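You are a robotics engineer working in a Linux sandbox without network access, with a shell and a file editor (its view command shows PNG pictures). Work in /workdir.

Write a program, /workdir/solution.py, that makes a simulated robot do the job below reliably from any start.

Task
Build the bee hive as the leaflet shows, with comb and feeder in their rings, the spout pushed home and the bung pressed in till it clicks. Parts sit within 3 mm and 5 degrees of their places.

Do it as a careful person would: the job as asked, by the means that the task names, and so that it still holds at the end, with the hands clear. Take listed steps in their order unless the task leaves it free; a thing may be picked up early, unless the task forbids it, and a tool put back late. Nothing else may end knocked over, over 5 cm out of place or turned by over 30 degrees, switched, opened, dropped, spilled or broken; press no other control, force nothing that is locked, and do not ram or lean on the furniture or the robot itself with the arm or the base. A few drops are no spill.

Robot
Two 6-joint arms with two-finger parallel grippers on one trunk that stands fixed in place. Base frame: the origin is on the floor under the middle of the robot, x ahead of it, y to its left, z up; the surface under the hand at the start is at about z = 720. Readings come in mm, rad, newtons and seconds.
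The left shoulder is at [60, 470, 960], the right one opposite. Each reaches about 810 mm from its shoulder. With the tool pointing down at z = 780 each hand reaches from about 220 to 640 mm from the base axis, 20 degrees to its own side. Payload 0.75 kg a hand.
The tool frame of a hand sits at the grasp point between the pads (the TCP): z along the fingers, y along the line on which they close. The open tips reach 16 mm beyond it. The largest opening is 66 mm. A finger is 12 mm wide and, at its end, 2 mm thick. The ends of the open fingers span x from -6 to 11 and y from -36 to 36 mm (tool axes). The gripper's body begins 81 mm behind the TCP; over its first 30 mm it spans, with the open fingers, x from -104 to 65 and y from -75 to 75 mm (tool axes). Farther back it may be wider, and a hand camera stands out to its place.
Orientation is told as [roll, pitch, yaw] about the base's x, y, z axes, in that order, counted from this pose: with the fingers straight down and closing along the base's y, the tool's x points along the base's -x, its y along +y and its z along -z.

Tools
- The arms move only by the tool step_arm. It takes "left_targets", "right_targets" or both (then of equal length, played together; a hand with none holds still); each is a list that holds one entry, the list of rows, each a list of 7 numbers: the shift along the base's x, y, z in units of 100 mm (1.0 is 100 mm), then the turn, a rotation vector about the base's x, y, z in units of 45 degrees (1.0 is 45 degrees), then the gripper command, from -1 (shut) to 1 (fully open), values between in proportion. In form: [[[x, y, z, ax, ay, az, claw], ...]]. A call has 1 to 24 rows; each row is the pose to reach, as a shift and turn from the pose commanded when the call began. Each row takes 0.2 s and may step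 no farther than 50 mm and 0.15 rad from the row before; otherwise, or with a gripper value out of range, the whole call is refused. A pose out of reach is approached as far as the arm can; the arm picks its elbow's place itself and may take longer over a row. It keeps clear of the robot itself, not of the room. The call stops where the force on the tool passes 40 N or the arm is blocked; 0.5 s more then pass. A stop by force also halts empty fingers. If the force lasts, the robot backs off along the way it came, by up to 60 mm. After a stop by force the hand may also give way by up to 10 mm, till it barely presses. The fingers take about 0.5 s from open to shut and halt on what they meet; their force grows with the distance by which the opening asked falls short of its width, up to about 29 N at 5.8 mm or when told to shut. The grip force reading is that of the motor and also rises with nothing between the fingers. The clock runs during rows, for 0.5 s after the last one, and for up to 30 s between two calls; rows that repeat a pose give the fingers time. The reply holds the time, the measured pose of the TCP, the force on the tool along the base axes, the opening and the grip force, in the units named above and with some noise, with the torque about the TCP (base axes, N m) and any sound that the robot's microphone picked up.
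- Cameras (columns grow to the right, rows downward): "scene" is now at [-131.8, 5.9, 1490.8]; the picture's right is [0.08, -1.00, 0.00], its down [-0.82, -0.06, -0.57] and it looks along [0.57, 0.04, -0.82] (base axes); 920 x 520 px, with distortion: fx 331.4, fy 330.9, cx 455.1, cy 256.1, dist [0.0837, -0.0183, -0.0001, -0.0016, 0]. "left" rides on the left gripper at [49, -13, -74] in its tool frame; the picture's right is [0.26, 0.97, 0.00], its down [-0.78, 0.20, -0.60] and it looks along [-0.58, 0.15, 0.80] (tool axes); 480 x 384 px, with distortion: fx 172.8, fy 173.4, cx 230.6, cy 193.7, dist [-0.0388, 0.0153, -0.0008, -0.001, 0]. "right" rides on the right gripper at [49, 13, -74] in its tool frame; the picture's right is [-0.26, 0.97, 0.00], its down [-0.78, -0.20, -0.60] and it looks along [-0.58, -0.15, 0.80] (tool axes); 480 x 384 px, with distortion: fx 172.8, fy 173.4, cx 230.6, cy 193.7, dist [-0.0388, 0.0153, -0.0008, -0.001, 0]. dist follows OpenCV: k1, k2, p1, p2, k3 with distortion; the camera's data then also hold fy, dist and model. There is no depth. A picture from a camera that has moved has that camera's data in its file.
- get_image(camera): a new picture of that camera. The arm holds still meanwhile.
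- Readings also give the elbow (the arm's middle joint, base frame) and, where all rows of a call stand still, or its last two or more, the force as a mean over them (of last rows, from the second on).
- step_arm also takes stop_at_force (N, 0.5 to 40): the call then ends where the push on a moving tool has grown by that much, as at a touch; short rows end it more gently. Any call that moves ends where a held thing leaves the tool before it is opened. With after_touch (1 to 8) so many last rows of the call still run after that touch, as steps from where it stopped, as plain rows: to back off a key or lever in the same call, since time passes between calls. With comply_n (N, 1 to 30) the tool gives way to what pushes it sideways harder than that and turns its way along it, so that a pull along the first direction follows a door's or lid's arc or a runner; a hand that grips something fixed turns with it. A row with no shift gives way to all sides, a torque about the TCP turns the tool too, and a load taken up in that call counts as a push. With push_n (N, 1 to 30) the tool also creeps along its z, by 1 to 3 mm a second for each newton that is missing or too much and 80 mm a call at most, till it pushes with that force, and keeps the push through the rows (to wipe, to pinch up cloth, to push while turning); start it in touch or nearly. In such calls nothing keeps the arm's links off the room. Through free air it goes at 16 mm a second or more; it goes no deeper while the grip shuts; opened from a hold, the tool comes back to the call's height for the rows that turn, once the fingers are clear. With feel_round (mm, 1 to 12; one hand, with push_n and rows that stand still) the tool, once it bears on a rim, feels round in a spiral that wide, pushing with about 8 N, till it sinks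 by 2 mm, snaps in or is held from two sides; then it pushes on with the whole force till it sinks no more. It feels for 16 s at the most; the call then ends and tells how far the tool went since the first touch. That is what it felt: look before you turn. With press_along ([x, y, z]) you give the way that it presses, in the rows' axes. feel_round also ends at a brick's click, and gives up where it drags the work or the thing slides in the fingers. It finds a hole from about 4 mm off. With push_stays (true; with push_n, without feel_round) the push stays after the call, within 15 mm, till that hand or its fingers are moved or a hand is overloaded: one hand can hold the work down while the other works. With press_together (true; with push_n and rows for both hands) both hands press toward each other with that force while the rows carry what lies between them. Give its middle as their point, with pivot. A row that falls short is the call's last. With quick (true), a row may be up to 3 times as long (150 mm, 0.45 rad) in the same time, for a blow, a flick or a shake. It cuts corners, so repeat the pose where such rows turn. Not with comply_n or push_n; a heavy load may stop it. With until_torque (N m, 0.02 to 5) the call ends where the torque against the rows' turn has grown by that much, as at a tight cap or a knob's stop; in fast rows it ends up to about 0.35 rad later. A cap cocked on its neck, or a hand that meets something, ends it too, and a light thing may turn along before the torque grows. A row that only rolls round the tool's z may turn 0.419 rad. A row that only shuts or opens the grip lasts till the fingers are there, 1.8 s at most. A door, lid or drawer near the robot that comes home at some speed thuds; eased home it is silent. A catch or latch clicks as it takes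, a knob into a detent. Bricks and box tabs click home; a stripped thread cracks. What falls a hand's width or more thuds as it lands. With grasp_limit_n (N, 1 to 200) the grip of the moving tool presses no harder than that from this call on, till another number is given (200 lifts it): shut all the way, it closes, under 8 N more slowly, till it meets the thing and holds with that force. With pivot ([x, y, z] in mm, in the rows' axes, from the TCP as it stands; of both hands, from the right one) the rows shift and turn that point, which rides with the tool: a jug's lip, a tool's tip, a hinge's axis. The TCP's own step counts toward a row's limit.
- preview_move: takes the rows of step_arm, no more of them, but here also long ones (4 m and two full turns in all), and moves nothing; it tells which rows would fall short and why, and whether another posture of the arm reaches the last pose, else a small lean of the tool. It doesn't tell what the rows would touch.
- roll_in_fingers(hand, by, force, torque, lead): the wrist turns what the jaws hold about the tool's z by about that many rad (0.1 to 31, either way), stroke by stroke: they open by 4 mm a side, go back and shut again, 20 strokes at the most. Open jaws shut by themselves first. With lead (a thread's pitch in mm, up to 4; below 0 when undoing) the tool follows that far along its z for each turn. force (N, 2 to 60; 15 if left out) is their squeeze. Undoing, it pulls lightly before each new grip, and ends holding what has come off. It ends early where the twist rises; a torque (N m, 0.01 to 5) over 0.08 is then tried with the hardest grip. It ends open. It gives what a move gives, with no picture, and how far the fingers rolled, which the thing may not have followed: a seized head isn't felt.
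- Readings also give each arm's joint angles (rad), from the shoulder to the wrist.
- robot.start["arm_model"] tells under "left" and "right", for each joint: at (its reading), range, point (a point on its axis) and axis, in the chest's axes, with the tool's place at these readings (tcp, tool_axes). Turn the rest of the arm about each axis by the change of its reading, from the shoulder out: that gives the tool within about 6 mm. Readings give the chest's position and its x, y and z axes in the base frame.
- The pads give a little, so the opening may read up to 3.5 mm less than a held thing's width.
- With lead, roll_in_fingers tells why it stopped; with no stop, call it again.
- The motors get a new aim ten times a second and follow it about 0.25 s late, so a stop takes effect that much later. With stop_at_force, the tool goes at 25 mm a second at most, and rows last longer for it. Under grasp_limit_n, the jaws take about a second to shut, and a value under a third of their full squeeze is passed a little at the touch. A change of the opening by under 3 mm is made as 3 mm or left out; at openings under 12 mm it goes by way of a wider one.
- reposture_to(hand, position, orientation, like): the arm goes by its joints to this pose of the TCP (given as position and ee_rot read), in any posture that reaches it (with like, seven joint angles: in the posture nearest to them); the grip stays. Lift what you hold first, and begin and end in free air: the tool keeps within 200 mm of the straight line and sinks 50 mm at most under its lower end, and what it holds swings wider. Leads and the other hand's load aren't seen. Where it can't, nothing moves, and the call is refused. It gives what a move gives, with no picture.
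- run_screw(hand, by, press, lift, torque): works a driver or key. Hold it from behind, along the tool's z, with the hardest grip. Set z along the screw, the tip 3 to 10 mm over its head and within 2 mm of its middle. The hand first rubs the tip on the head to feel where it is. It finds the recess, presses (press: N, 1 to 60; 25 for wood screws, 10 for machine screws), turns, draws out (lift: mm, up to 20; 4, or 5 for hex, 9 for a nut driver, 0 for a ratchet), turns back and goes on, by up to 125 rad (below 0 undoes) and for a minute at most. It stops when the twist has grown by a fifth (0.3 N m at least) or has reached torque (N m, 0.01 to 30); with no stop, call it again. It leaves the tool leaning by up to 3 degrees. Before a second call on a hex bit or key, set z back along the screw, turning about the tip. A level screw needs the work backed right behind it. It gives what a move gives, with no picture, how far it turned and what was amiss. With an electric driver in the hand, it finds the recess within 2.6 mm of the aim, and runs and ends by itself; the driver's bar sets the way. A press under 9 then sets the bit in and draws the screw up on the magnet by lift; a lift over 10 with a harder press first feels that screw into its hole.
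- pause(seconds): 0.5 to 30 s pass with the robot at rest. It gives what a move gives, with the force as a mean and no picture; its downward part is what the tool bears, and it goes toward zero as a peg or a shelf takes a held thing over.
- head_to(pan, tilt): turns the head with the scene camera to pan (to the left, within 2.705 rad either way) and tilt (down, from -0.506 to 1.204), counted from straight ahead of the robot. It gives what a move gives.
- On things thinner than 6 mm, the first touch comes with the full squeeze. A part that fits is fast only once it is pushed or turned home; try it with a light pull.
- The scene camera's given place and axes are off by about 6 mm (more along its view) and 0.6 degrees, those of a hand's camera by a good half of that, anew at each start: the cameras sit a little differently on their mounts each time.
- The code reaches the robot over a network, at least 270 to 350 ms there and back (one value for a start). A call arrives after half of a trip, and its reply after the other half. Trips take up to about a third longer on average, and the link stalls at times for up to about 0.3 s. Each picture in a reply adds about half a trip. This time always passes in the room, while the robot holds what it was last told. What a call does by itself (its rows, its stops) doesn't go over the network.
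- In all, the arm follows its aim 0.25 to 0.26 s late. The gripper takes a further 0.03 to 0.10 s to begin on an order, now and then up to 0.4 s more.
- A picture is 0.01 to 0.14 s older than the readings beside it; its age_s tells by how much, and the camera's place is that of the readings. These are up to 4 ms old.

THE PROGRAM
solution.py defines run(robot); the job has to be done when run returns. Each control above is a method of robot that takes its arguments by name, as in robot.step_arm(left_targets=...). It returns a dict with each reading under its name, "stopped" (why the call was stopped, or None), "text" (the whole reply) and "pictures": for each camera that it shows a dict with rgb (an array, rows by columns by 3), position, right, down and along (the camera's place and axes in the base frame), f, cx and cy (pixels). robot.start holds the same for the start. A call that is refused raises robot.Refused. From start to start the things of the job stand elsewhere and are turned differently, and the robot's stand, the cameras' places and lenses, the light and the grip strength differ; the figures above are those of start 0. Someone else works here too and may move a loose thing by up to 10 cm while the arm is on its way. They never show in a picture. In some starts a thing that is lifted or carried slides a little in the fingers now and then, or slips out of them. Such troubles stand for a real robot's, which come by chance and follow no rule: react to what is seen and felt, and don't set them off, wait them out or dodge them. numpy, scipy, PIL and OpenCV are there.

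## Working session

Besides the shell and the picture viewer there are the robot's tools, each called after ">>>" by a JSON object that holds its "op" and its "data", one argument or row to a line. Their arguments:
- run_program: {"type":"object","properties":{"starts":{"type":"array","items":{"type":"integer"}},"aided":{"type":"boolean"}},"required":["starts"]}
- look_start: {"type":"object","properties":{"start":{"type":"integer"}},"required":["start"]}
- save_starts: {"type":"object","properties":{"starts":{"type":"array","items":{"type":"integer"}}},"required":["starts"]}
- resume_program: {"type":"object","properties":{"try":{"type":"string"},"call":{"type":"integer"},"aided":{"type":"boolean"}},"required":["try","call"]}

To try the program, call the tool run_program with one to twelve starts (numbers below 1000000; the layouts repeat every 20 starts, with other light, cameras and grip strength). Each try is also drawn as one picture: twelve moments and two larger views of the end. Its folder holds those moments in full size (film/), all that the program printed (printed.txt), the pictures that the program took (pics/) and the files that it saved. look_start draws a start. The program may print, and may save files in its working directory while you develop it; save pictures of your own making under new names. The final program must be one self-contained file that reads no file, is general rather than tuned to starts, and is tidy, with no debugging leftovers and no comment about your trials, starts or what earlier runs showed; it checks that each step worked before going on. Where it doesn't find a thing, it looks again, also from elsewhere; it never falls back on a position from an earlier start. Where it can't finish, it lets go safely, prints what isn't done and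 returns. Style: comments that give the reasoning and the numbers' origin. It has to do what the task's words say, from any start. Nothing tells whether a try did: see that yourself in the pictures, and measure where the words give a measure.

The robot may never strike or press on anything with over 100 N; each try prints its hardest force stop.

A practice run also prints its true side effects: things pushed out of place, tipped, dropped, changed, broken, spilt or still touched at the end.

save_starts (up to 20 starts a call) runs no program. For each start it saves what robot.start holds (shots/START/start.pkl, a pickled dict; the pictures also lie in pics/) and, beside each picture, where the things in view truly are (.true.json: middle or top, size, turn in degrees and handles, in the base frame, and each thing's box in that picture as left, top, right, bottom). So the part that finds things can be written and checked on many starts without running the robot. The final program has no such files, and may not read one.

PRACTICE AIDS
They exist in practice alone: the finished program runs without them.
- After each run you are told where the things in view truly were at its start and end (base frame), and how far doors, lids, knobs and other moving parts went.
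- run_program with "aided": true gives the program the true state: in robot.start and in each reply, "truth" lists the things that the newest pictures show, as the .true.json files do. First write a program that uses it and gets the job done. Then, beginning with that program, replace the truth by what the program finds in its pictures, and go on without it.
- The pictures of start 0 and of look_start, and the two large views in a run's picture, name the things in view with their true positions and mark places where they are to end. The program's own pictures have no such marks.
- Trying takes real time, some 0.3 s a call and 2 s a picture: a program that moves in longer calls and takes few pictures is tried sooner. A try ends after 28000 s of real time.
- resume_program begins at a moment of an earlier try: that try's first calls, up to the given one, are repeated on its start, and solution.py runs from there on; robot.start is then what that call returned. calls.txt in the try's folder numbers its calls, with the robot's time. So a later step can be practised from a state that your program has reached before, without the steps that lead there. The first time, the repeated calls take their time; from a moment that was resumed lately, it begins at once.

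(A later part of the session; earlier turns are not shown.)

```bash
cd /workdir; cat src/d_arm.py src/e_world.py
```

```text
# ---------------------------------------------------------------- the arms
# Link lengths and joint ranges are those of robot.start['arm_model'].

SHOULDER = {'left': np.array([60.0, 470, 960]), 'right': np.array([60.0, -470, 960])}
MIRROR = {'left': -1, 'right': 1}       # the left arm counts joints 1, 4 and 6 the other way
UPPER_ARM, FOREARM, WRIST_TO_TCP = np.array([60.0, 0, 300]), 300.0, 199.8
JOINT_RANGE = np.array([[-3.05, -1.81, 0.03, -3.05, -1.83, -3.05],
                        [3.05, 1.22, 3.10, 3.05, 2.19, 3.05]])
DOWN = turn(Y, 180)                     # the tool's pose at roll = pitch = yaw = 0
# A finger's half width and thickness along the tool's z; its middle is at x = 3.
FINGER = np.array([[-75, 23, 26], [-45, 30, 26], [-20, 17, 19], [0, 10, 8.5], [16, 5.2, 2]])
FULL_OPENING = 66.0
PAD = shift(3, 0, 8)                    # midway between the spots with which the fingers hold
GRIPPER = [box(-22, 26, -75, 75, -103, -72),        # the fingers' rail
           box(26, 60, -36, 36, -100, -73),         # the camera
           box(-104, -22, -40, 40, -150, -100),     # the housing
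           box(-40, 45, -45, 45, -200, -100)]       # motor and wrist


def links(side, q):
    """Points on the six joints' axes, these axes, and the tool's pose."""
    sign = MIRROR[side]
    A = rot(Z * sign * q[0])
    B = A @ rot(Y * q[1])
    C = B @ rot(Y * q[2])
    D = C @ rot(Z * sign * q[3])
    R = D @ rot(Y * q[4]) @ rot(Z * sign * q[5])
    shoulder = SHOULDER[side]
    elbow = shoulder + B @ UPPER_ARM
    wrist = elbow + C[:, 2] * FOREARM
    return (np.array([shoulder, shoulder, elbow, wrist, wrist, wrist]),
            np.array([sign * Z, A[:, 1], A[:, 1], sign * C[:, 2], D[:, 1], sign * R[:, 2]]),
            pose(R, wrist + R[:, 2] * WRIST_TO_TCP))


def forward(side, q):
    return links(side, q)[2]


def jacobian(side, q, point=0 * Z):
    """The twist about a point, in base axes, that each joint gives the tool."""
    points, axes, _ = links(side, q)
    return np.c_[np.cross(axes, point - points), axes].T


def inverse(side, T):
    """Joint angles with the elbow up and the wrist bent forward, or None."""
    wrist = T[:3, 3] - T[:3, 2] * WRIST_TO_TCP - SHOULDER[side]
    a, b, c = norm(UPPER_ARM), FOREARM, norm(wrist)
    if not 50 < c < a + b:
        return None
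    azimuth = np.arctan2(wrist[1], wrist[0])
    zenith = np.arccos(wrist[2] / c)
    upper = zenith - np.arccos((a * a + c * c - b * b) / (2 * a * c))
    upper -= np.arctan2(UPPER_ARM[0], UPPER_ARM[2])
    fore = zenith + np.arccos((b * b + c * c - a * a) / (2 * b * c))
    M = (rot(Z * azimuth) @ rot(Y * fore)).T @ T[:3, :3]
    sign = MIRROR[side]
    return np.array([sign * azimuth, upper, fore - upper, sign * np.arctan2(M[1, 2], M[0, 2]),
                     np.arccos(np.clip(M[2, 2], -1, 1)), sign * np.arctan2(M[2, 1], -M[2, 0])])


def finger_size(z):
    return np.interp(z, FINGER[:, 0], FINGER[:, 1]), np.interp(z, FINGER[:, 0], FINGER[:, 2])


def arm_solids(side, q, opening):
    """The arm as groups for Solids; the links are cylinders of 45 mm radius."""
    points, _, tool = links(side, q)
    hand = list(GRIPPER)
    cuts = (16, 10, 4, -2, -8, -14, -22, -32, -45, -75)
    for z1, z0 in zip(cuts, cuts[1:]):
        width, thickness = finger_size((z0 + z1) / 2)
        recess = 8 * (z1 < -20)     # the fingers' roots leave the camera's view free
        hand += [box(PAD[0, 3] - width, PAD[0, 3] + width,
                     s * (opening / 2 + recess), s * (opening / 2 + thickness), z0 - 1, z1) for s in (-1, 1)]
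    return [(tool, hand)] + [(pose(aligning(Z, b - a), a), [post(0, 0, 45, -30, norm(b - a) + 30)])
                             for a, b in (points[1:3], points[2:4])]


def hand_points(opening):
    """Points on the hand's skin in the tool's frame, and the extra room each needs."""
    fingers = []
    for z in (16, 10, 3, -5, -14, -24, -34, -45, -58, -70):
        width, thickness = finger_size(z)
        fingers += [(PAD[0, 3] + x * width, s * (opening / 2 + y * thickness), z) for s in (-1, 1)
                    for x, y in ((-1, 0), (0, 0), (1, 0), (-0.6, 1), (0.6, 1))]
    body = np.vstack([box_edges(solid, 16)[:, :3] for solid in GRIPPER])
    return np.vstack([fingers, body]), np.r_[np.zeros(len(fingers)), np.full(len(body), 5.0)]


# ---------------------------------------------------------------- the estimate

# The joints read wrong by an offset that stays, chiefly in the wrist (the 2 to 6
# degrees of the robot's data), and by a wobble that changes with posture and load.
OFFSET = np.array([1.2, 0.5, 0.5, 3.0, 2.5, 3.0]) * DEG
WOBBLE = np.array([0.03, 0.04, 0.04, 0.07, 0.07, 0.07]) * DEG
FOUND = 0.2         # the least search score that is worth a closer look
GOOD_FIT = 0.38     # share of edges met plus a quarter of the score; wood grain stays below it


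class World:
    """A Kalman filter over a tree of frames: tools, cameras and parts.

    Each frame but the tools has a parent (None is the base), a pose in it, and
    six states for a twist of that pose. A held part hangs on its tool, a built
    one on the floor, so a picture of any of them tells about all that it rides on.
    """

    def __init__(self):
        blocks = [f'{side} {kind}' for side in SIDES for kind in ('offset', 'wobble', 'camera')]
        blocks += ['scene camera', *SHAPES]
        self.slot = {name: slice(6 * i, 6 * i + 6) for i, name in enumerate(blocks)}
        self.P = np.zeros((6 * len(blocks),) * 2)
        self.parent, self.local, self.errors = {}, {}, {}
        self.q, self.opening = {}, {}
        for side in SIDES:
            for kind, sigma in (('offset', OFFSET), ('wobble', WOBBLE)):
                self.errors[f'{side} {kind}'] = np.zeros(6)
                self.loosen(f'{side} {kind}', np.diag(sigma ** 2))

    def parts(self):
        return [name for name in SHAPES if name in self.local]

    def error(self, side):
        return self.errors[f'{side} offset'] + self.errors[f'{side} wobble']

    def joints(self, side):
        return self.q[side] + self.error(side)

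    def read(self, side, q):
        """Takes new joint readings. The wobble is renewed over some 0.3 rad of travel."""
        keep = np.exp(-np.abs(q - self.q.get(side, q)).max() / 0.3)
        self.q[side], name = q, f'{side} wobble'
        self.errors[name] *= keep
        self.P[self.slot[name]] *= keep
        self.P[:, self.slot[name]] *= keep
        self.loosen(name, (1 - keep ** 2) * np.diag(WOBBLE ** 2))

    def locate(self, name):
        """A frame's pose, and its twist about the base's origin by each state."""
        if name is None or name in SIDES:
            T, J = np.eye(4), np.zeros((6, len(self.P)))
            if name:
                T = forward(name, self.joints(name))
                for kind in ('offset', 'wobble'):
                    J[:, self.slot[f'{name} {kind}']] = jacobian(name, self.joints(name))
            return T, J
        T, J = self.locate(self.parent[name])
        T = T @ self.local[name]
        J[:, self.slot[name]] += adjoint(T)
        return T, J

    def pose(self, name):
        return self.locate(name)[0]

    def relative(self, a, b):
        """The pose of b in a, and the twist of b in its own frame by each state."""
        (A, JA), (B, JB) = self.locate(a), self.locate(b)
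        return inv(A) @ B, adjoint(inv(B)) @ (JB - JA)

    def doubt(self, a, b):
        J = self.relative(a, b)[1]
        return J @ self.P @ J.T

    def loosen(self, name, covariance):
        self.P[self.slot[name], self.slot[name]] += covariance

    def put(self, name, parent, T, covariance):
        """Forgets what was known of a frame and starts it anew."""
        self.parent[name], self.local[name] = parent, T
        self.P[self.slot[name]] = self.P[:, self.slot[name]] = 0
        self.loosen(name, covariance)

    def forget(self, name):
        self.local.pop(name, None)
        self.parent.pop(name, None)

    def attach(self, name, parent, covariance):
        """Hangs a part on another frame, where it is now."""
        A = np.eye(len(self.P))
        self.local[name], A[self.slot[name]] = self.relative(parent, name)
        self.parent[name], self.P = parent, A @ self.P @ A.T
        self.loosen(name, covariance)

    def reframe(self, name, T):
        """Moves a part's frame by T within the part, which looks the same that way."""
        A = np.eye(len(self.P))
        A[self.slot[name], self.slot[name]] = adjoint(inv(T))
        self.local[name], self.P = self.local[name] @ T, A @ self.P @ A.T

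    def pinch(self, name, side, G):
        """Hangs a part on a hand that has shut on it, aiming at the grasp G.

        The flat pads centre the part and square it up. How it lies in their plane stays open.
        """
        self.attach(name, side, spread((0.5, 3, 0.5), (3, 1, 3), G @ PAD))
        fixed = [1, 3, 5]

        def measure():
            T, J = self.relative(name, side)
            return twist(inv(T) @ G)[fixed], J[fixed]

        self.update(measure, spread(0.5, (1.2, 0, 0.7))[fixed][:, fixed])

    def slip(self, name, amount):
        """Allows that a part has slid by so many mm: between the pads, or on what it lies on."""
        if self.parent[name] in SIDES:
            slide = spread((1, 0.15, 1), (0.5, 1.2, 0.2), inv(self.local[name]) @ PAD)
        else:
            slide = spread((1, 1, 0), (0, 0, 0.5), inv(self.rest(name)))
        self.loosen(name, amount ** 2 * slide)

    def update(self, measure, R, gate=np.inf):
        """Takes in measure() = (residual, its Jacobian), unless it is too unlikely."""
        total = np.zeros(len(self.P))
        for _ in range(3):
            residual, H = measure()
            innovation = residual + H @ total
            weight = np.linalg.inv(H @ self.P @ H.T + R)
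            if not total.any() and innovation @ weight @ innovation > gate:
                return False
            K = self.P @ H.T @ weight
            step = K @ innovation - total
            total += step
            for name in self.errors:
                self.errors[name] += step[self.slot[name]]
            for name in self.local:
                self.local[name] = self.local[name] @ nudge(step[self.slot[name]])
        A = np.eye(len(self.P)) - K @ H
        self.P = A @ self.P @ A.T + K @ R @ K.T
        return True

    def rest(self, name):
        """The way of resting that a part's pose is nearest to."""
        upright = self.pose(name)[2, 2]
        return min(SHAPES[name].rests, key=lambda rest: abs(rest[2, 2] - upright))

    def footprint(self, name):
        return self.pose(name) @ inv(self.rest(name))

    def area(self):
        """Corners of the table's top as far as the leaflet. The boards lie about its middle."""
        if not all(board in self.local for board in BOARDS):
            return np.array([270.0, -680]), np.array([720.0, 680])
        middle = np.mean([self.pose(board)[:2, 3] for board in BOARDS], 0)
        return middle - (205, 540), middle + (215, 540)

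    def ground(self, name, T):
        """The height of the table or board under a part at T; None if that is not sure."""
        if name in BOARDS:
            return TABLE_Z
        points = apply(T, np.vstack([SHAPES[name].centre, SHAPES[name].skin]))
        for board in BOARDS:
            if board not in self.local:
                return None
            inside = (150, 155) - np.abs(apply(inv(self.pose(board)), points)[:, :2])
            if inside[0].min() > 10:
                return TABLE_Z + BOARD_H
            if inside.min(1).max() > -5:
                return None
        return TABLE_Z

    def framed(self, point):
        """Whether a point lies between the walls of a frame."""
        return any(norm(self.pose(name)[:2, 3] - point[:2]) < INNER for name in self.parts() if 'frame' in name)

    def aloft(self, name):
        """Whether a part is on something higher than a board, or has fallen into a frame."""
        foot = self.footprint(name)[:3, 3]
        return foot[2] > TABLE_Z + 2 * BOARD_H + 2 or (SHAPES[name].round and self.framed(foot))

    def stand(self, name):
        """Takes in that a loose part stands level on the table or on a board, if it can be so."""
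        if SHAPES[name].round and lying(self.pose(name)):
            self.reframe(name, turn(Z, heading(self.pose(name)[2, :3])))
        if self.aloft(name):
            return
        height, sigma = self.ground(name, self.pose(name)), np.array([0.2, 0.15 * DEG, 0.15 * DEG])
        if height is None:
            height, sigma = TABLE_Z + BOARD_H / 2, np.array([3, 4 * DEG, 4 * DEG])
        elif self.rest(name) is not SHAPES[name].rests[0]:      # a tapered part lies at a slant
            sigma = np.array([1, 6 * DEG, 6 * DEG])

        def measure():
            F, J = self.footprint(name), self.locate(name)[1]
            rise = np.r_[Z, np.cross(F[:3, 3], Z)] @ J
            return np.r_[height - F[2, 3], np.cross(F[:3, 2], Z)[:2]], np.vstack([rise, J[3:5]])

        self.update(measure, np.diag(sigma ** 2), gate=30)

    def groups(self, leave_out=()):
        """Groups for Solids of all parts and arms but the named ones."""
        groups = [(self.pose(name), SHAPES[name].solids)
                  for name in self.parts() if name not in leave_out]
        for side in SIDES:
            if side not in leave_out:
                groups += arm_solids(side, self.joints(side), self.opening[side])
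        return groups

    def sight(self, picture, name):
        view = inv(self.pose(f'{picture.camera} camera'))
        # A board lies under the other parts, and a misplaced one would hide their feet.
        groups = self.groups((name, *BOARDS))
        blockers = Solids([(view @ T, rows) for T, rows in groups])
        return Sight(picture, SHAPES.get(name, FINGERTIPS), blockers)

    def score(self, picture, name, reach=1):
        """How well a picture bears out a part's pose. A half-hidden round part fits any corner."""
        sight, T = self.sight(picture, name), self.relative(f'{picture.camera} camera', name)[0]
        return sight.match(T, reach)[0] * (sight.edges(T)[1] if sight.shape.round else 1)

    def track(self, picture, name, untwin=False):
        """Fits a part near its expected pose and takes that in; tells whether it could.

        Given a hand's name it fits the open fingertips, which places that hand's camera.
        """
        camera, sight = f'{picture.camera} camera', self.sight(picture, name)
        shape = sight.shape
        T, doubt = self.relative(camera, name)[0], self.doubt(camera, name)
        centre = apply(T, shape.centre)
        about = adjoint(shift(*-shape.centre))
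        sigma = np.sqrt((about @ doubt @ about.T).diagonal())
        reach = 3 * sigma[:3].max() * picture.K[0, 0] / norm(centre)
        starts = [T] + (sight.hunt(T, doubt + spread(0.1, 0.1), int(min(reach, 45))) if reach > 3 else [])

        def merit(fit):
            x = twist(inv(T) @ fit[0])
            surprise = x @ np.linalg.solve(doubt + spread(0.5, 0.5), x)
            return fit[3] * min(1, 3 * sight.edges(fit[0])[1]) - 0.002 * surprise

        T, information, pull, met = max((sight.fit(U, 4 * doubt + spread(0.5, 0.5)) for U in starts), key=merit)
        rows, share = sight.edges(T)
        if len(rows) < 15 or (share < 0.2 and reach > 12):
            return False
        # Few edges and a wide hunt both make a chance fit likelier.
        needed = GOOD_FIT + max(0, 4 / len(rows) - 0.06) + 0.04 * (reach > 12 and not shape.round)
        if met + 0.25 * sight.match(T, 0)[0] < needed:
            return False
        if untwin:
            T, information, pull = self.untwin(sight, name, T, information, pull)
        R = np.linalg.inv(information + np.linalg.inv(spread(200, 200)))
        pull = R @ pull

        def measure():
            expected, J = self.relative(camera, name)
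            return twist(inv(expected) @ T) + pull, J

        # However many edges there are, blur and shading shift them all by a part of
        # a pixel. That much doubt stays across the view, and in proportion along it.
        bias = (0.15 if picture.camera in SIDES else 0.4) * norm(centre) / picture.K[0, 0]
        # The shape's own errors add to it, and in a partial view no errors cancel.
        bias = np.hypot(bias, shape.blur) / min(1, 2 * share)
        depth = np.r_[T[:3, :3].T @ centre, 0 * Z] * bias / shape.radius
        R += np.outer(depth, depth) + spread(bias, (1 + shape.round) * bias / shape.radius / DEG,
                                             shift(*rows[:, :3].mean(0)))
        if name in SIDES:       # the fingertips' own outline is known no better than this
            R += spread(0.4, 0.3)
        return self.update(measure, R, gate=35)

    def follow(self, picture, names, slider, amounts):
        """Tracks parts that ride on the slider. While none fits, it allows for ever more of a slide."""
        P = self.P.copy()
        for amount in amounts:
            self.slip(slider, amount)
            if any([self.track(picture, name) for name in names]):
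                return True
        self.P = P
        return False

    def untwin(self, sight, name, T, information, pull):
        """Turns a part round if its pegs or its entrance show better that way."""
        shape = SHAPES[name]
        twins = [shift(*shape.centre) @ turn(Z, angle) @ shift(*-shape.centre) for angle in shape.twins]
        support, twin = max(((sight.support(T @ twin), twin) for twin in twins),
                            key=first, default=(-np.inf, None))
        if support < sight.support(T) + 2:
            return T, information, pull
        self.reframe(name, twin)
        return sight.fit(T @ twin, spread(3, 3), (2, 1.5))[:3]

    def scan(self, picture, name, rest, height, circles, under=()):
        """Looks for a part resting so at this height, within the circles (middle, radius).

        Gives pairs of a score and a pose, the best first. Only the parts under it may overlap it.
        """
        shape, sight = SHAPES[name], self.sight(picture, name)
        camera = self.pose(f'{picture.camera} camera')
        view, middle = inv(camera), apply(rest, shape.centre)
        taken = [(inv(self.pose(other)), SHAPES[other]) for other in self.parts()
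                 if other not in (name, *under) and (other in BOARDS) == (name in BOARDS)]
        low, high = self.area()
        yaws = shape.yaws if abs(rest[2, 2]) > 0.99 else range(0, 360, 20 if shape.round else 10)

        def placed(spot, yaw):
            return shift(*spot[:2], height) @ turn(Z, yaw) @ shift(*-middle[:2], 0) @ rest

        def within(spot, margin=0):
            return all(norm(spot[:2] - point[:2]) < radius + margin for point, radius in circles)

        def attempt(spot, yaw, reach):
            score, T = sight.match(view @ placed(spot, yaw), reach)
            ray = camera[:3, :3] @ apply(T, shape.centre)
            spot = camera[:3, 3] + ray * (height + middle[2] - camera[2, 3]) / ray[2]
            gaps = [norm(np.maximum(np.abs(apply(into, spot) - other.centre) - other.half, 0))
                    for into, other in taken]
            free = min(gaps, default=np.inf) > 0.5 * shape.radius
            return score * (free and within(spot) and (low < spot[:2]).all() and (spot[:2] < high).all()), spot, yaw

        # Within a tile of a ninth of the camera's height the perspective hardly
        # changes, so there the part's picture can simply be shifted about.
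        tile = max(20, (camera[2, 3] - height) / 9)
        found = []
        for spot in grid(*map(np.arange, low, high + tile / 2, (tile, tile)), [height + middle[2]]):
            seen = apply(view, spot)
            if not within(spot, tile) or not picture.within(picture.pixels(seen)) or seen[2] < 0.5 * norm(seen):
                continue
            reach = int(min(0.65 * tile * picture.K[0, 0] / seen[2], 30))
            if sight.evidence(view @ placed(spot, yaws[0]), reach)[1].max() > 0.25:
                found.append(max((attempt(spot, yaw, reach) for yaw in yaws), key=first))
        found.sort(key=first, reverse=True)
        steps = (-5, -2.5, 0, 2.5, 5) if len(yaws) > 1 else (0,)
        results = []
        for _, spot, yaw in found[:8]:
            _, spot, yaw = max((attempt(spot, yaw + step, 4) for step in steps), key=first)
            score, spot, yaw = max((attempt(spot, yaw + twin, 1) for twin in (0, *shape.twins)), key=first)
            results.append((score, placed(spot, yaw)))
        return sorted(results, key=first, reverse=True)

    def search(self, picture, name, circles=(), fallen=False):
        """Like scan(), on the table. A fallen part may rest in any way, and on other parts.

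        A flat one that slid off the hive may be on edge beside it.
        """
        shape, table = SHAPES[name], TABLE_Z + (name not in BOARDS) * BOARD_H / 2
        if not fallen:
            return self.scan(picture, name, shape.rests[0], table, circles)
        hive = [part for part in self.parts() if part == 'floor' or self.parent[part] not in (None, *SIDES)]
        places = [(table, circles)]
        for other in set(self.parts()) - {name}:
            # The frames look alike from above. One that still shows well has no other lying on it.
            if shape.round or other in hive or self.score(picture, other, 6) < 1.5 * FOUND:
                point = self.pose(other)[:3, 3]
                places += [(point[2] + level, [*circles, (point, 80)], hive if other in hive else [other])
                           for level in SHAPES[other].levels]
        others, points = Solids(self.groups((name, *BOARDS))), np.vstack([shape.skin, shape.body.centre])

        def finds(rests, places, overlap):
            found = []
            for rest, place in itertools.product(rests, places):
                found += [(score, T) for score, T in self.scan(picture, name, rest, *place)
                          if score > FOUND and others.distance(apply(T, points)).min() > -overlap][:2]
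            return sorted(found, key=first, reverse=True)

        found = finds(shape.rests, places, 6)
        if shape.round or name == 'floor' or (found and found[0][0] > 1.5 * FOUND):
            return found
        on_edge = [turn(X, tilt) @ shift(0, HALF, 0) @ turn(Z, angle)
                   for tilt in (30, 50, 70, 90) for angle in (0, 90)[:1 + (name == 'lid')]]
        return found[:2] + finds(on_edge, [(table, [*circles, (self.pose('floor')[:3, 3], 200)], hive)], np.inf)
```

```bash
cd /workdir; cat src/f_rig.py
```

```text
# ---------------------------------------------------------------- moving

STIFFNESS = np.array([120, 190, 190, 90, 90, 60]) * 1e3     # N mm per rad of lag
# N, from the parts' volumes; the small ones are too light to matter.
WEIGHT = {'blue frame': 3.3, 'green frame': 2.8, 'first yellow frame': 2.6,
          'second yellow frame': 2.6, 'lid': 2.2, 'comb': 0.4}
ROOM = 15.0     # mm kept between a travelling hand and everything else
PARK = {side: shift(280, SHOULDER[side][1], 1080) @ DOWN for side in SIDES}


def other_side(side):
    return SIDES[side == 'left']


def raised(side, T, rise):
    """The pose lifted, and drawn in as far as keeps the wrist within 585 mm."""
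    T = shift(0, 0, rise) @ T
    wrist = T[:3, 3] - T[:3, 2] * WRIST_TO_TCP - SHOULDER[side]
    excess = norm(wrist[:2]) - np.sqrt(max(585 ** 2 - wrist[2] ** 2, 0))
    return shift(*-unit(wrist[:2]) * np.clip(excess, 0, rise), 0) @ T


def distance_apart(A, B):
    """mm between two poses, a rad counting as the 300 mm of a row's limits."""
    x = twist(inv(A) @ B)
    return max(norm(x[:3]), 300 * norm(x[3:]))


def straight(side, A, B, step):
    """Postures along the straight line from A (left out) to B; None if one is out of reach.

    A joint halts at its stop, so that the tool may tilt off the line.
    """
    n = int(np.ceil(distance_apart(A, B) / step + 1e-6))
    path = [inverse(side, between(A, B, k / n)) for k in range(1, n + 1)]
    return None if any(q is None for q in path) else [np.clip(q, *JOINT_RANGE) for q in path]


def sweep(side, qa, qb, step):
    """Postures from qa (left out) to qb, evenly in the joints, at most step apart."""
    poses = [forward(side, q) for q in np.linspace(qa, qb, 7)]
    longest = 6.2 * max(map(distance_apart, poses, poses[1:]))
    n = int(np.ceil(max(longest, 250 * np.abs(qb - qa).max()) / step + 1e-6))
    return list(np.linspace(qa, qb, n + 1)[1:])


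def stroked(side, q, point, stroke):
    """The posture with the wrist turned so that a point of the tool makes a level stroke.

    The wrist has little play, unlike the big joints. A stroke is (x, y, turn about z),
    the turn counted by its way at a frame's pegs, some 50 mm from the middle.
    """
    J = jacobian(side, q, apply(forward(side, q), point))[[0, 1, 5], 3:] * [[1], [1], [50]]
    return q + np.r_[0, 0, 0, np.linalg.pinv(J, 0.05) @ stroke]


def spiral(reach):
    """Strokes that wind outward in two rounds and back in a third, with a slight twisting."""
    k = np.arange(1, 25)
    size = reach * np.interp(k, (0, 15, 19, 24), (0.25, 1, 1, 0))
    return size[:, None] * np.c_[np.cos(k * np.pi / 4), np.sin(k * np.pi / 4), 0.3 * np.sin(1.9 * k)]


class Rig:
    """The robot together with the estimate. Poses and postures here are true ones."""

    def __init__(self, robot):
        self.robot, self.world = robot, World()
        self.asked = dict.fromkeys(SIDES, FULL_OPENING)
        self.aim, self.trim, self.mount, self.clicked = {}, {}, {}, False
        self.shunned = []       # the arms' postures at the setbacks of the present step
        self.take(robot.start)
        self.take_aim()
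        for side in SIDES:
            told = Picture(side, robot.start['pictures'][side]).told
            self.mount[side] = inv(forward(side, self.world.q[side])) @ told
            self.world.put(f'{side} camera', side, self.mount[side], spread(3, 0.3))

    def take_aim(self):
        """At the start and after a stop, the robot commands what keeps the arms where they are.

        aim is the commanded posture, trim the part of the lag that slack() misses.
        """
        for side, q in self.world.q.items():
            self.aim[side], self.trim[side] = q + self.slack(side, q)[0], np.zeros(6)

    def take(self, reply):
        """Takes in a reply. Its tool poses are finer than its joint angles."""
        self.reply = reply
        self.clicked |= any(sound in str(reply.get('heard')) for sound in ('snap', 'click'))
        for side in SIDES:
            roll, pitch, yaw = reply[f'{side}_ee_rot']
            T = pose(rot(Z * yaw) @ rot(Y * pitch) @ rot(X * roll), reply[f'{side}_position'])
            q, coarse = inverse(side, T @ DOWN), np.delete(reply[f'{side}_joint angles'], 2)
            self.world.read(side, coarse if q is None or np.abs(q - coarse).max() > 0.03 else q)
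            self.world.opening[side] = reply[f'{side}_opening']

    def picture(self, camera):
        picture = Picture(camera, self.robot.get_image(camera=camera)['pictures'][camera])
        picture.prepare()
        if camera in SIDES:     # the arm may have crept since its last reading
            q = inverse(camera, picture.told @ inv(self.mount[camera]))
            if q is not None and np.abs(q - self.world.q[camera]).max() < 0.05:
                self.world.read(camera, q)
        return picture

    def held(self, side):
        return next((name for name, parent in self.world.parent.items()
                     if parent == side and name in SHAPES), None)

    def strain(self, side, path):
        """How awkward the worst posture is; inf near a joint's stop, the stretched arm or wrist."""
        if any(q is None for q in path):
            return np.inf
        q = np.array(path) - self.world.error(side)
        margin = np.minimum(q - JOINT_RANGE[0], JOINT_RANGE[1] - q).min(1)
        _, _, elbow, twirl, bend, roll = q.T
        if margin.min() < 0.06 or elbow.min() < 0.62 or bend.min() < 0.25:
            return np.inf
        excess = np.maximum([2 * (0.95 - elbow), 0.6 - bend, bend - 1.8, 10 * (0.16 - margin)], 0).sum(0)
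        return (excess + 0.15 * twirl ** 2 + 0.04 * roll ** 2).max()

    def distaste(self, side, path):
        """A cost for postures in which a setback came, so that the next attempt differs."""
        return sum(q is not None and np.abs(q - postures[side]).max() < 0.4
                   for postures in self.shunned for q in path)

    # -- clearance

    def obstacles(self, side, leave_out=(), more=()):
        """All that this hand and its load must keep off."""
        (_, right), (back, left) = self.world.area()
        room = [box(-500, 1500, -1500, 1500, 0, TABLE_Z),
                box(-500, 185, -1500, 1500, 0, 833),                # the robot's platform
                box(back + 10, 1500, -1500, 1500, 0, 1000),         # the leaflet
                box(250, 1500, right - 35, -1500, 0, 900),          # the next table, with a mill's crank
                box(250, 1500, right - 130, -1500, 0, 1400),        # the mill
                box(250, 1500, left + 250, 1500, 0, 1100)]          # the counter
        room += [post(*shoulder[:2], 110, 0, 1010) for shoulder in SHOULDER.values()]
        groups = self.world.groups((side, self.held(side), *leave_out))
        return Solids(groups + [(np.eye(4), room)] + list(more))

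    def clearance(self, side, path, obstacles, opening=None, load=None):
        """The least room along a path; load holds further points in the tool's frame."""
        points, extra = hand_points(self.world.opening[side] if opening is None else opening)
        least = np.inf
        for q in path:
            joints, _, T = links(side, q)
            forearm = np.linspace(joints[2], joints[3], 7)
            least = min(least, (obstacles.distance(apply(T, points)) - extra).min(),
                        obstacles.distance(forearm, 120).min() - 45)
            if load is not None:
                least = min(least, obstacles.distance(apply(T, load)).min())
            if least < 0:
                break
        return least

    def load(self, side):
        name = self.held(side)
        return apply(self.world.local[name], SHAPES[name].skin) if name else None

    # -- commands

    def slack(self, side, q):
        """Sag and play of the joints, in rad.

        At rest the command minus the reading is the sag plus or minus the play, by
        the way the joint last moved. Both grow with the weight that a joint bears.
        """
        points, _, T = links(side, q)
        out = (norm(points[3, :2] - SHOULDER[side][:2]) / 550) ** 2
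        sag = np.array([0, -5 - 15 * out, -12 - 4 * out, 0, 3, 0]) * 1e-3
        play = np.array([5.5, 4 + 11 * out, 7, 2.3, 1.5, 3.3]) * 1e-3
        name = self.held(side)
        if name in WEIGHT:
            centre = apply(T @ self.world.local[name], SHAPES[name].centre)
            bend = WEIGHT[name] * jacobian(side, q, centre)[2] / STIFFNESS
            return sag + bend, play + 0.3 * np.abs(bend)
        return sag, play

    def command(self, side, commands, hold=0, **options):
        """Plays commanded postures as rows. A stop or a slip ends it with a Setback."""
        rows = []
        for q in np.clip(commands, JOINT_RANGE[0] + 0.02, JOINT_RANGE[1] - 0.02):
            rows += sweep(side, rows[-1] if rows else self.aim[side], q, 44)
        rows += rows[-1:] * hold
        claw = 2 * self.asked[side] / FULL_OPENING - 1
        while rows:
            chunk, rows, A = rows[:24], rows[24:], forward(side, self.aim[side])
            poses = [forward(side, q) for q in chunk]
            targets = [np.r_[(T[:3, 3] - A[:3, 3]) / 100,
                             rotvec(T[:3, :3] @ A[:3, :3].T) / (45 * DEG), claw].tolist() for T in poses]
            openings = dict(self.world.opening)
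            self.take(self.robot.step_arm(**{f'{side}_targets': [targets]}, **options))
            self.aim[side] = chunk[-1]
            if self.reply['stopped'] or 'out of reach' in self.reply['text']:
                self.take_aim()
                raise Setback(f'the {side} arm {self.reply["stopped"] or "fell short"}')
            for hand in SIDES:
                if self.held(hand) and self.world.opening[hand] < openings[hand] - 3.5:
                    raise Setback(f'the {self.held(hand)} slips from the fingers')

    def drive(self, side, path, free=True, hold=0):
        """Follows postures, one a row, each joint's command leading by its sag and play.

        Where nothing can hold the hand back (free), the lag that remains mends the trim.
        Rows count from the robot's own command, so a lag after long moves also mends the aim.
        """
        start = q = self.world.q[side]
        sag, play = self.slack(side, q)
        way = np.clip((self.aim[side] - q - sag - self.trim[side]) / play, -1, 1)
        commands = []
        for target in path - self.world.error(side):
            moves = np.abs(target - q) > 4e-4
            way = np.where(moves, np.sign(target - q), way)
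            if not commands:    # all joints take up their play first, to set off together
                commands.append(q + sag + self.trim[side] + way * play)
            self.trim[side] *= np.exp(-np.abs(target - q).max())
            q = np.where(moves, target, q)
            sag, play = self.slack(side, q)
            commands.append(q + sag + self.trim[side] + way * play)
        self.command(side, commands, hold)
        if distance_apart(forward(side, q), forward(side, self.world.q[side])) > 25:
            raise Setback(f'the {side} arm is held back')
        if free:
            lag = (q - self.world.q[side]) * (q != start)
            self.trim[side] += 0.4 * lag
            self.aim[side] = self.aim[side] - 0.2 * lag * (len(path) > 6)

    def press(self, side, T, force, way=-Z, reach=0):
        """Presses with the tips, by leading the joints till their springs give that force.

        Under load the hand drifts aside, so 2 N a mm steer it back in line with the pose T.
        Strokes of the wrist then free what has wedged.
        """
        q, tips = self.world.q[side], 16 * Z
        drift = apply(self.world.pose(side), tips) - apply(T, tips)
        load = force * way - np.clip(2 * (drift - (drift @ way) * way), -5, 5)
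        lead = load @ jacobian(side, q, apply(forward(side, q), tips))[:3] / STIFFNESS
        sag, play = self.slack(side, q)
        command = q + sag + lead + np.clip(lead, -play, play)
        rocking = [stroked(side, command, tips, stroke) for stroke in spiral(reach)[12:] if reach]
        self.command(side, [*np.linspace(self.aim[side], command, 4)[1:], *rocking], hold=3)

    def grip(self, side, opening, force=200):
        self.asked[side] = opening
        self.command(side, [self.aim[side]], hold=2, grasp_limit_n=force)

    def slide(self, side, T, step=12, free=True):
        """Moves the tool straight to T, by step mm a row."""
        path = straight(side, self.world.pose(side), T, step)
        if path is None or np.abs(np.diff([self.world.joints(side)] + path, axis=0)).max() > 1:
            raise NoWay(f'the {side} arm cannot go straight there')
        self.drive(side, path, free, hold=1)

    def lift(self, side, rise):
        self.slide(side, raised(side, self.world.pose(side), rise))

    def sink(self, side):
        """Lowers the hand straight down till it or its load is about to touch something."""
        T, obstacles, load = self.world.pose(side), self.obstacles(side), self.load(side)
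        path = (inverse(side, shift(0, 0, -depth) @ T) for depth in range(0, 500, 4))
        path = itertools.takewhile(lambda q: q is not None and self.clearance(side, [q], obstacles, load=load) > 0, path)
        self.drive(side, [self.world.joints(side), *path], free=False, hold=1)

    def settle(self, side, T, point, tolerance=(0.7, 0.7, 2), axes=np.eye(3)):
        """Brings a point that rides on the tool to where it is with the tool at T.

        The tolerances hold along the given axes. Every move of the three big joints
        ends about a millimetre at random, so as few of them as possible take part,
        and the wrist does the rest at the price of a slight tilt.
        """
        scale = np.r_[tolerance, [0.6 * DEG] * 3]
        turned = np.kron(np.eye(2), axes.T) / scale[:, None]
        aim = apply(T @ inv(self.world.pose(side)), point)
        on_tool = apply(inv(T), aim)
        for _ in range(3):
            now, q = self.world.pose(side), self.world.joints(side)
            error = turned @ np.r_[aim - apply(now, on_tool), rotvec(T[:3, :3] @ now[:3, :3].T)]
            if np.abs(error).max() < 1:
                return True
            J = turned @ jacobian(side, q, apply(now, on_tool))
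            options = []
            for big in itertools.product((False, True), repeat=3):
                used = np.array(big + (True,) * 3)
                step = np.zeros(6)
                step[used] = np.linalg.lstsq(J[:, used], error, rcond=None)[0]
                options.append((norm(error - J @ step) ** 2 + 1.0 * sum(big), step))
            self.drive(side, [q + min(options, key=first)[1]], hold=1)
        return False

    def wiggle(self, side, poses, point, strokes):
        """Makes for the poses while the wrist strokes a point, one stroke to each pose."""
        on_tool, path = apply(inv(self.world.pose(side)), point), [inverse(side, T) for T in poses]
        if any(q is None for q in path):
            raise Setback(f'the {side} arm cannot go there')
        self.drive(side, [stroked(side, q, on_tool, stroke) for q, stroke in zip(path, strokes)], False, 1)

    def travel(self, side, goal, opening=None):
        """Goes to a posture by the lowest way that keeps clear: up, across and down."""
        if goal is None:
            raise NoWay(f'the {side} arm does not reach so far')
        if opening is not None:
            self.asked[side] = opening
        start, load, obstacles = self.world.joints(side), self.load(side), self.obstacles(side)
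        span = self.world.opening[side] if self.held(side) else self.asked[side]
        A, B = forward(side, start), forward(side, goal)
        step = 30 if self.held(side) else 42
        ends = [self.clearance(side, [q], obstacles, span, load) for q in (start, goal)]
        if ends[1] < 2:
            raise NoWay(f'no room for the {side} hand there')
        park = inverse(side, PARK[side])
        for vias, level in itertools.product(([], [park]), (0, 30, 60, 100, 150, 210, 280)):
            rises = [max(0, min(A[2, 3], B[2, 3]) + level - T[2, 3]) for T in (A, B)]
            up, down = (straight(side, T, raised(side, T, rise), step) if rise else []
                        for T, rise in zip((A, B), rises))
            if up is None or down is None:
                continue
            up, down = [start] + up, down[::-1] + [goal]
            if max(np.abs(np.diff(leg, axis=0)).max(initial=0) for leg in (up, down)) > 0.6:
                continue
            stops = [up[-1], *vias, down[0]]
            across = [q for a, b in zip(stops, stops[1:]) for q in sweep(side, a, b, step)]
            if (self.clearance(side, across, obstacles, span, load) >= min(ROOM, max(ends) - 2, level + min(ends) - 2)
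                    and all(self.clearance(side, leg, obstacles, span, load) >= min(ROOM, end - 2)
                            for leg, end in zip((up, down), ends))):
                return self.drive(side, up[1:] + across + down[1:], hold=1)
        raise NoWay(f'no clear way for the {side} arm')

    def park(self, side):
        """Takes an arm to its waiting place, after the other one if that bars the way."""
        if distance_apart(self.world.pose(side), PARK[side]) > 60:
            try:
                self.travel(side, inverse(side, PARK[side]))
            except NoWay:
                for hand in (other_side(side), side):
                    self.travel(hand, inverse(hand, PARK[hand]))

    def viewpoint(self, side, target, distances, azimuths, elevations, cost, more=(), room=25):
        """A free posture whose camera has the target in sight, clear of the fingers.

        The azimuths are those of the camera as seen from the target. cost(q, azimuth)
        adds the caller's wishes; more holds groups that will stand in the way.
        """
        mount = self.world.local[f'{side} camera']
        look = mount[:3, :3] @ unit(np.array([0, -0.4, 1]))     # the picture's upper half
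        options = []
        for (i, distance), azimuth, (k, elevation) in itertools.product(
                enumerate(distances), azimuths, enumerate(elevations)):
            out = (turn(Z, azimuth) @ turn(Y, -elevation))[:3, 0]
            eye = target + distance * out
            for roll in range(0, 360, 20):
                R = rot(out * roll * DEG) @ aligning(look, -out)
                q = inverse(side, pose(R, eye - R @ mount[:3, 3]))
                strain = self.strain(side, [q])
                if strain < np.inf:
                    options.append((strain + cost(q, azimuth) + 0.4 * (i + k) + self.distaste(side, [q]), q, eye))
        obstacles, between_us = self.obstacles(side, more=more), self.obstacles(side)
        for _, q, eye in sorted(options, key=first):
            if (not between_us.hide((target + 0.35 * (eye - target))[None], eye)[0]
                    and self.clearance(side, [q], obstacles, FULL_OPENING) >= room):
                return q
        return None
```

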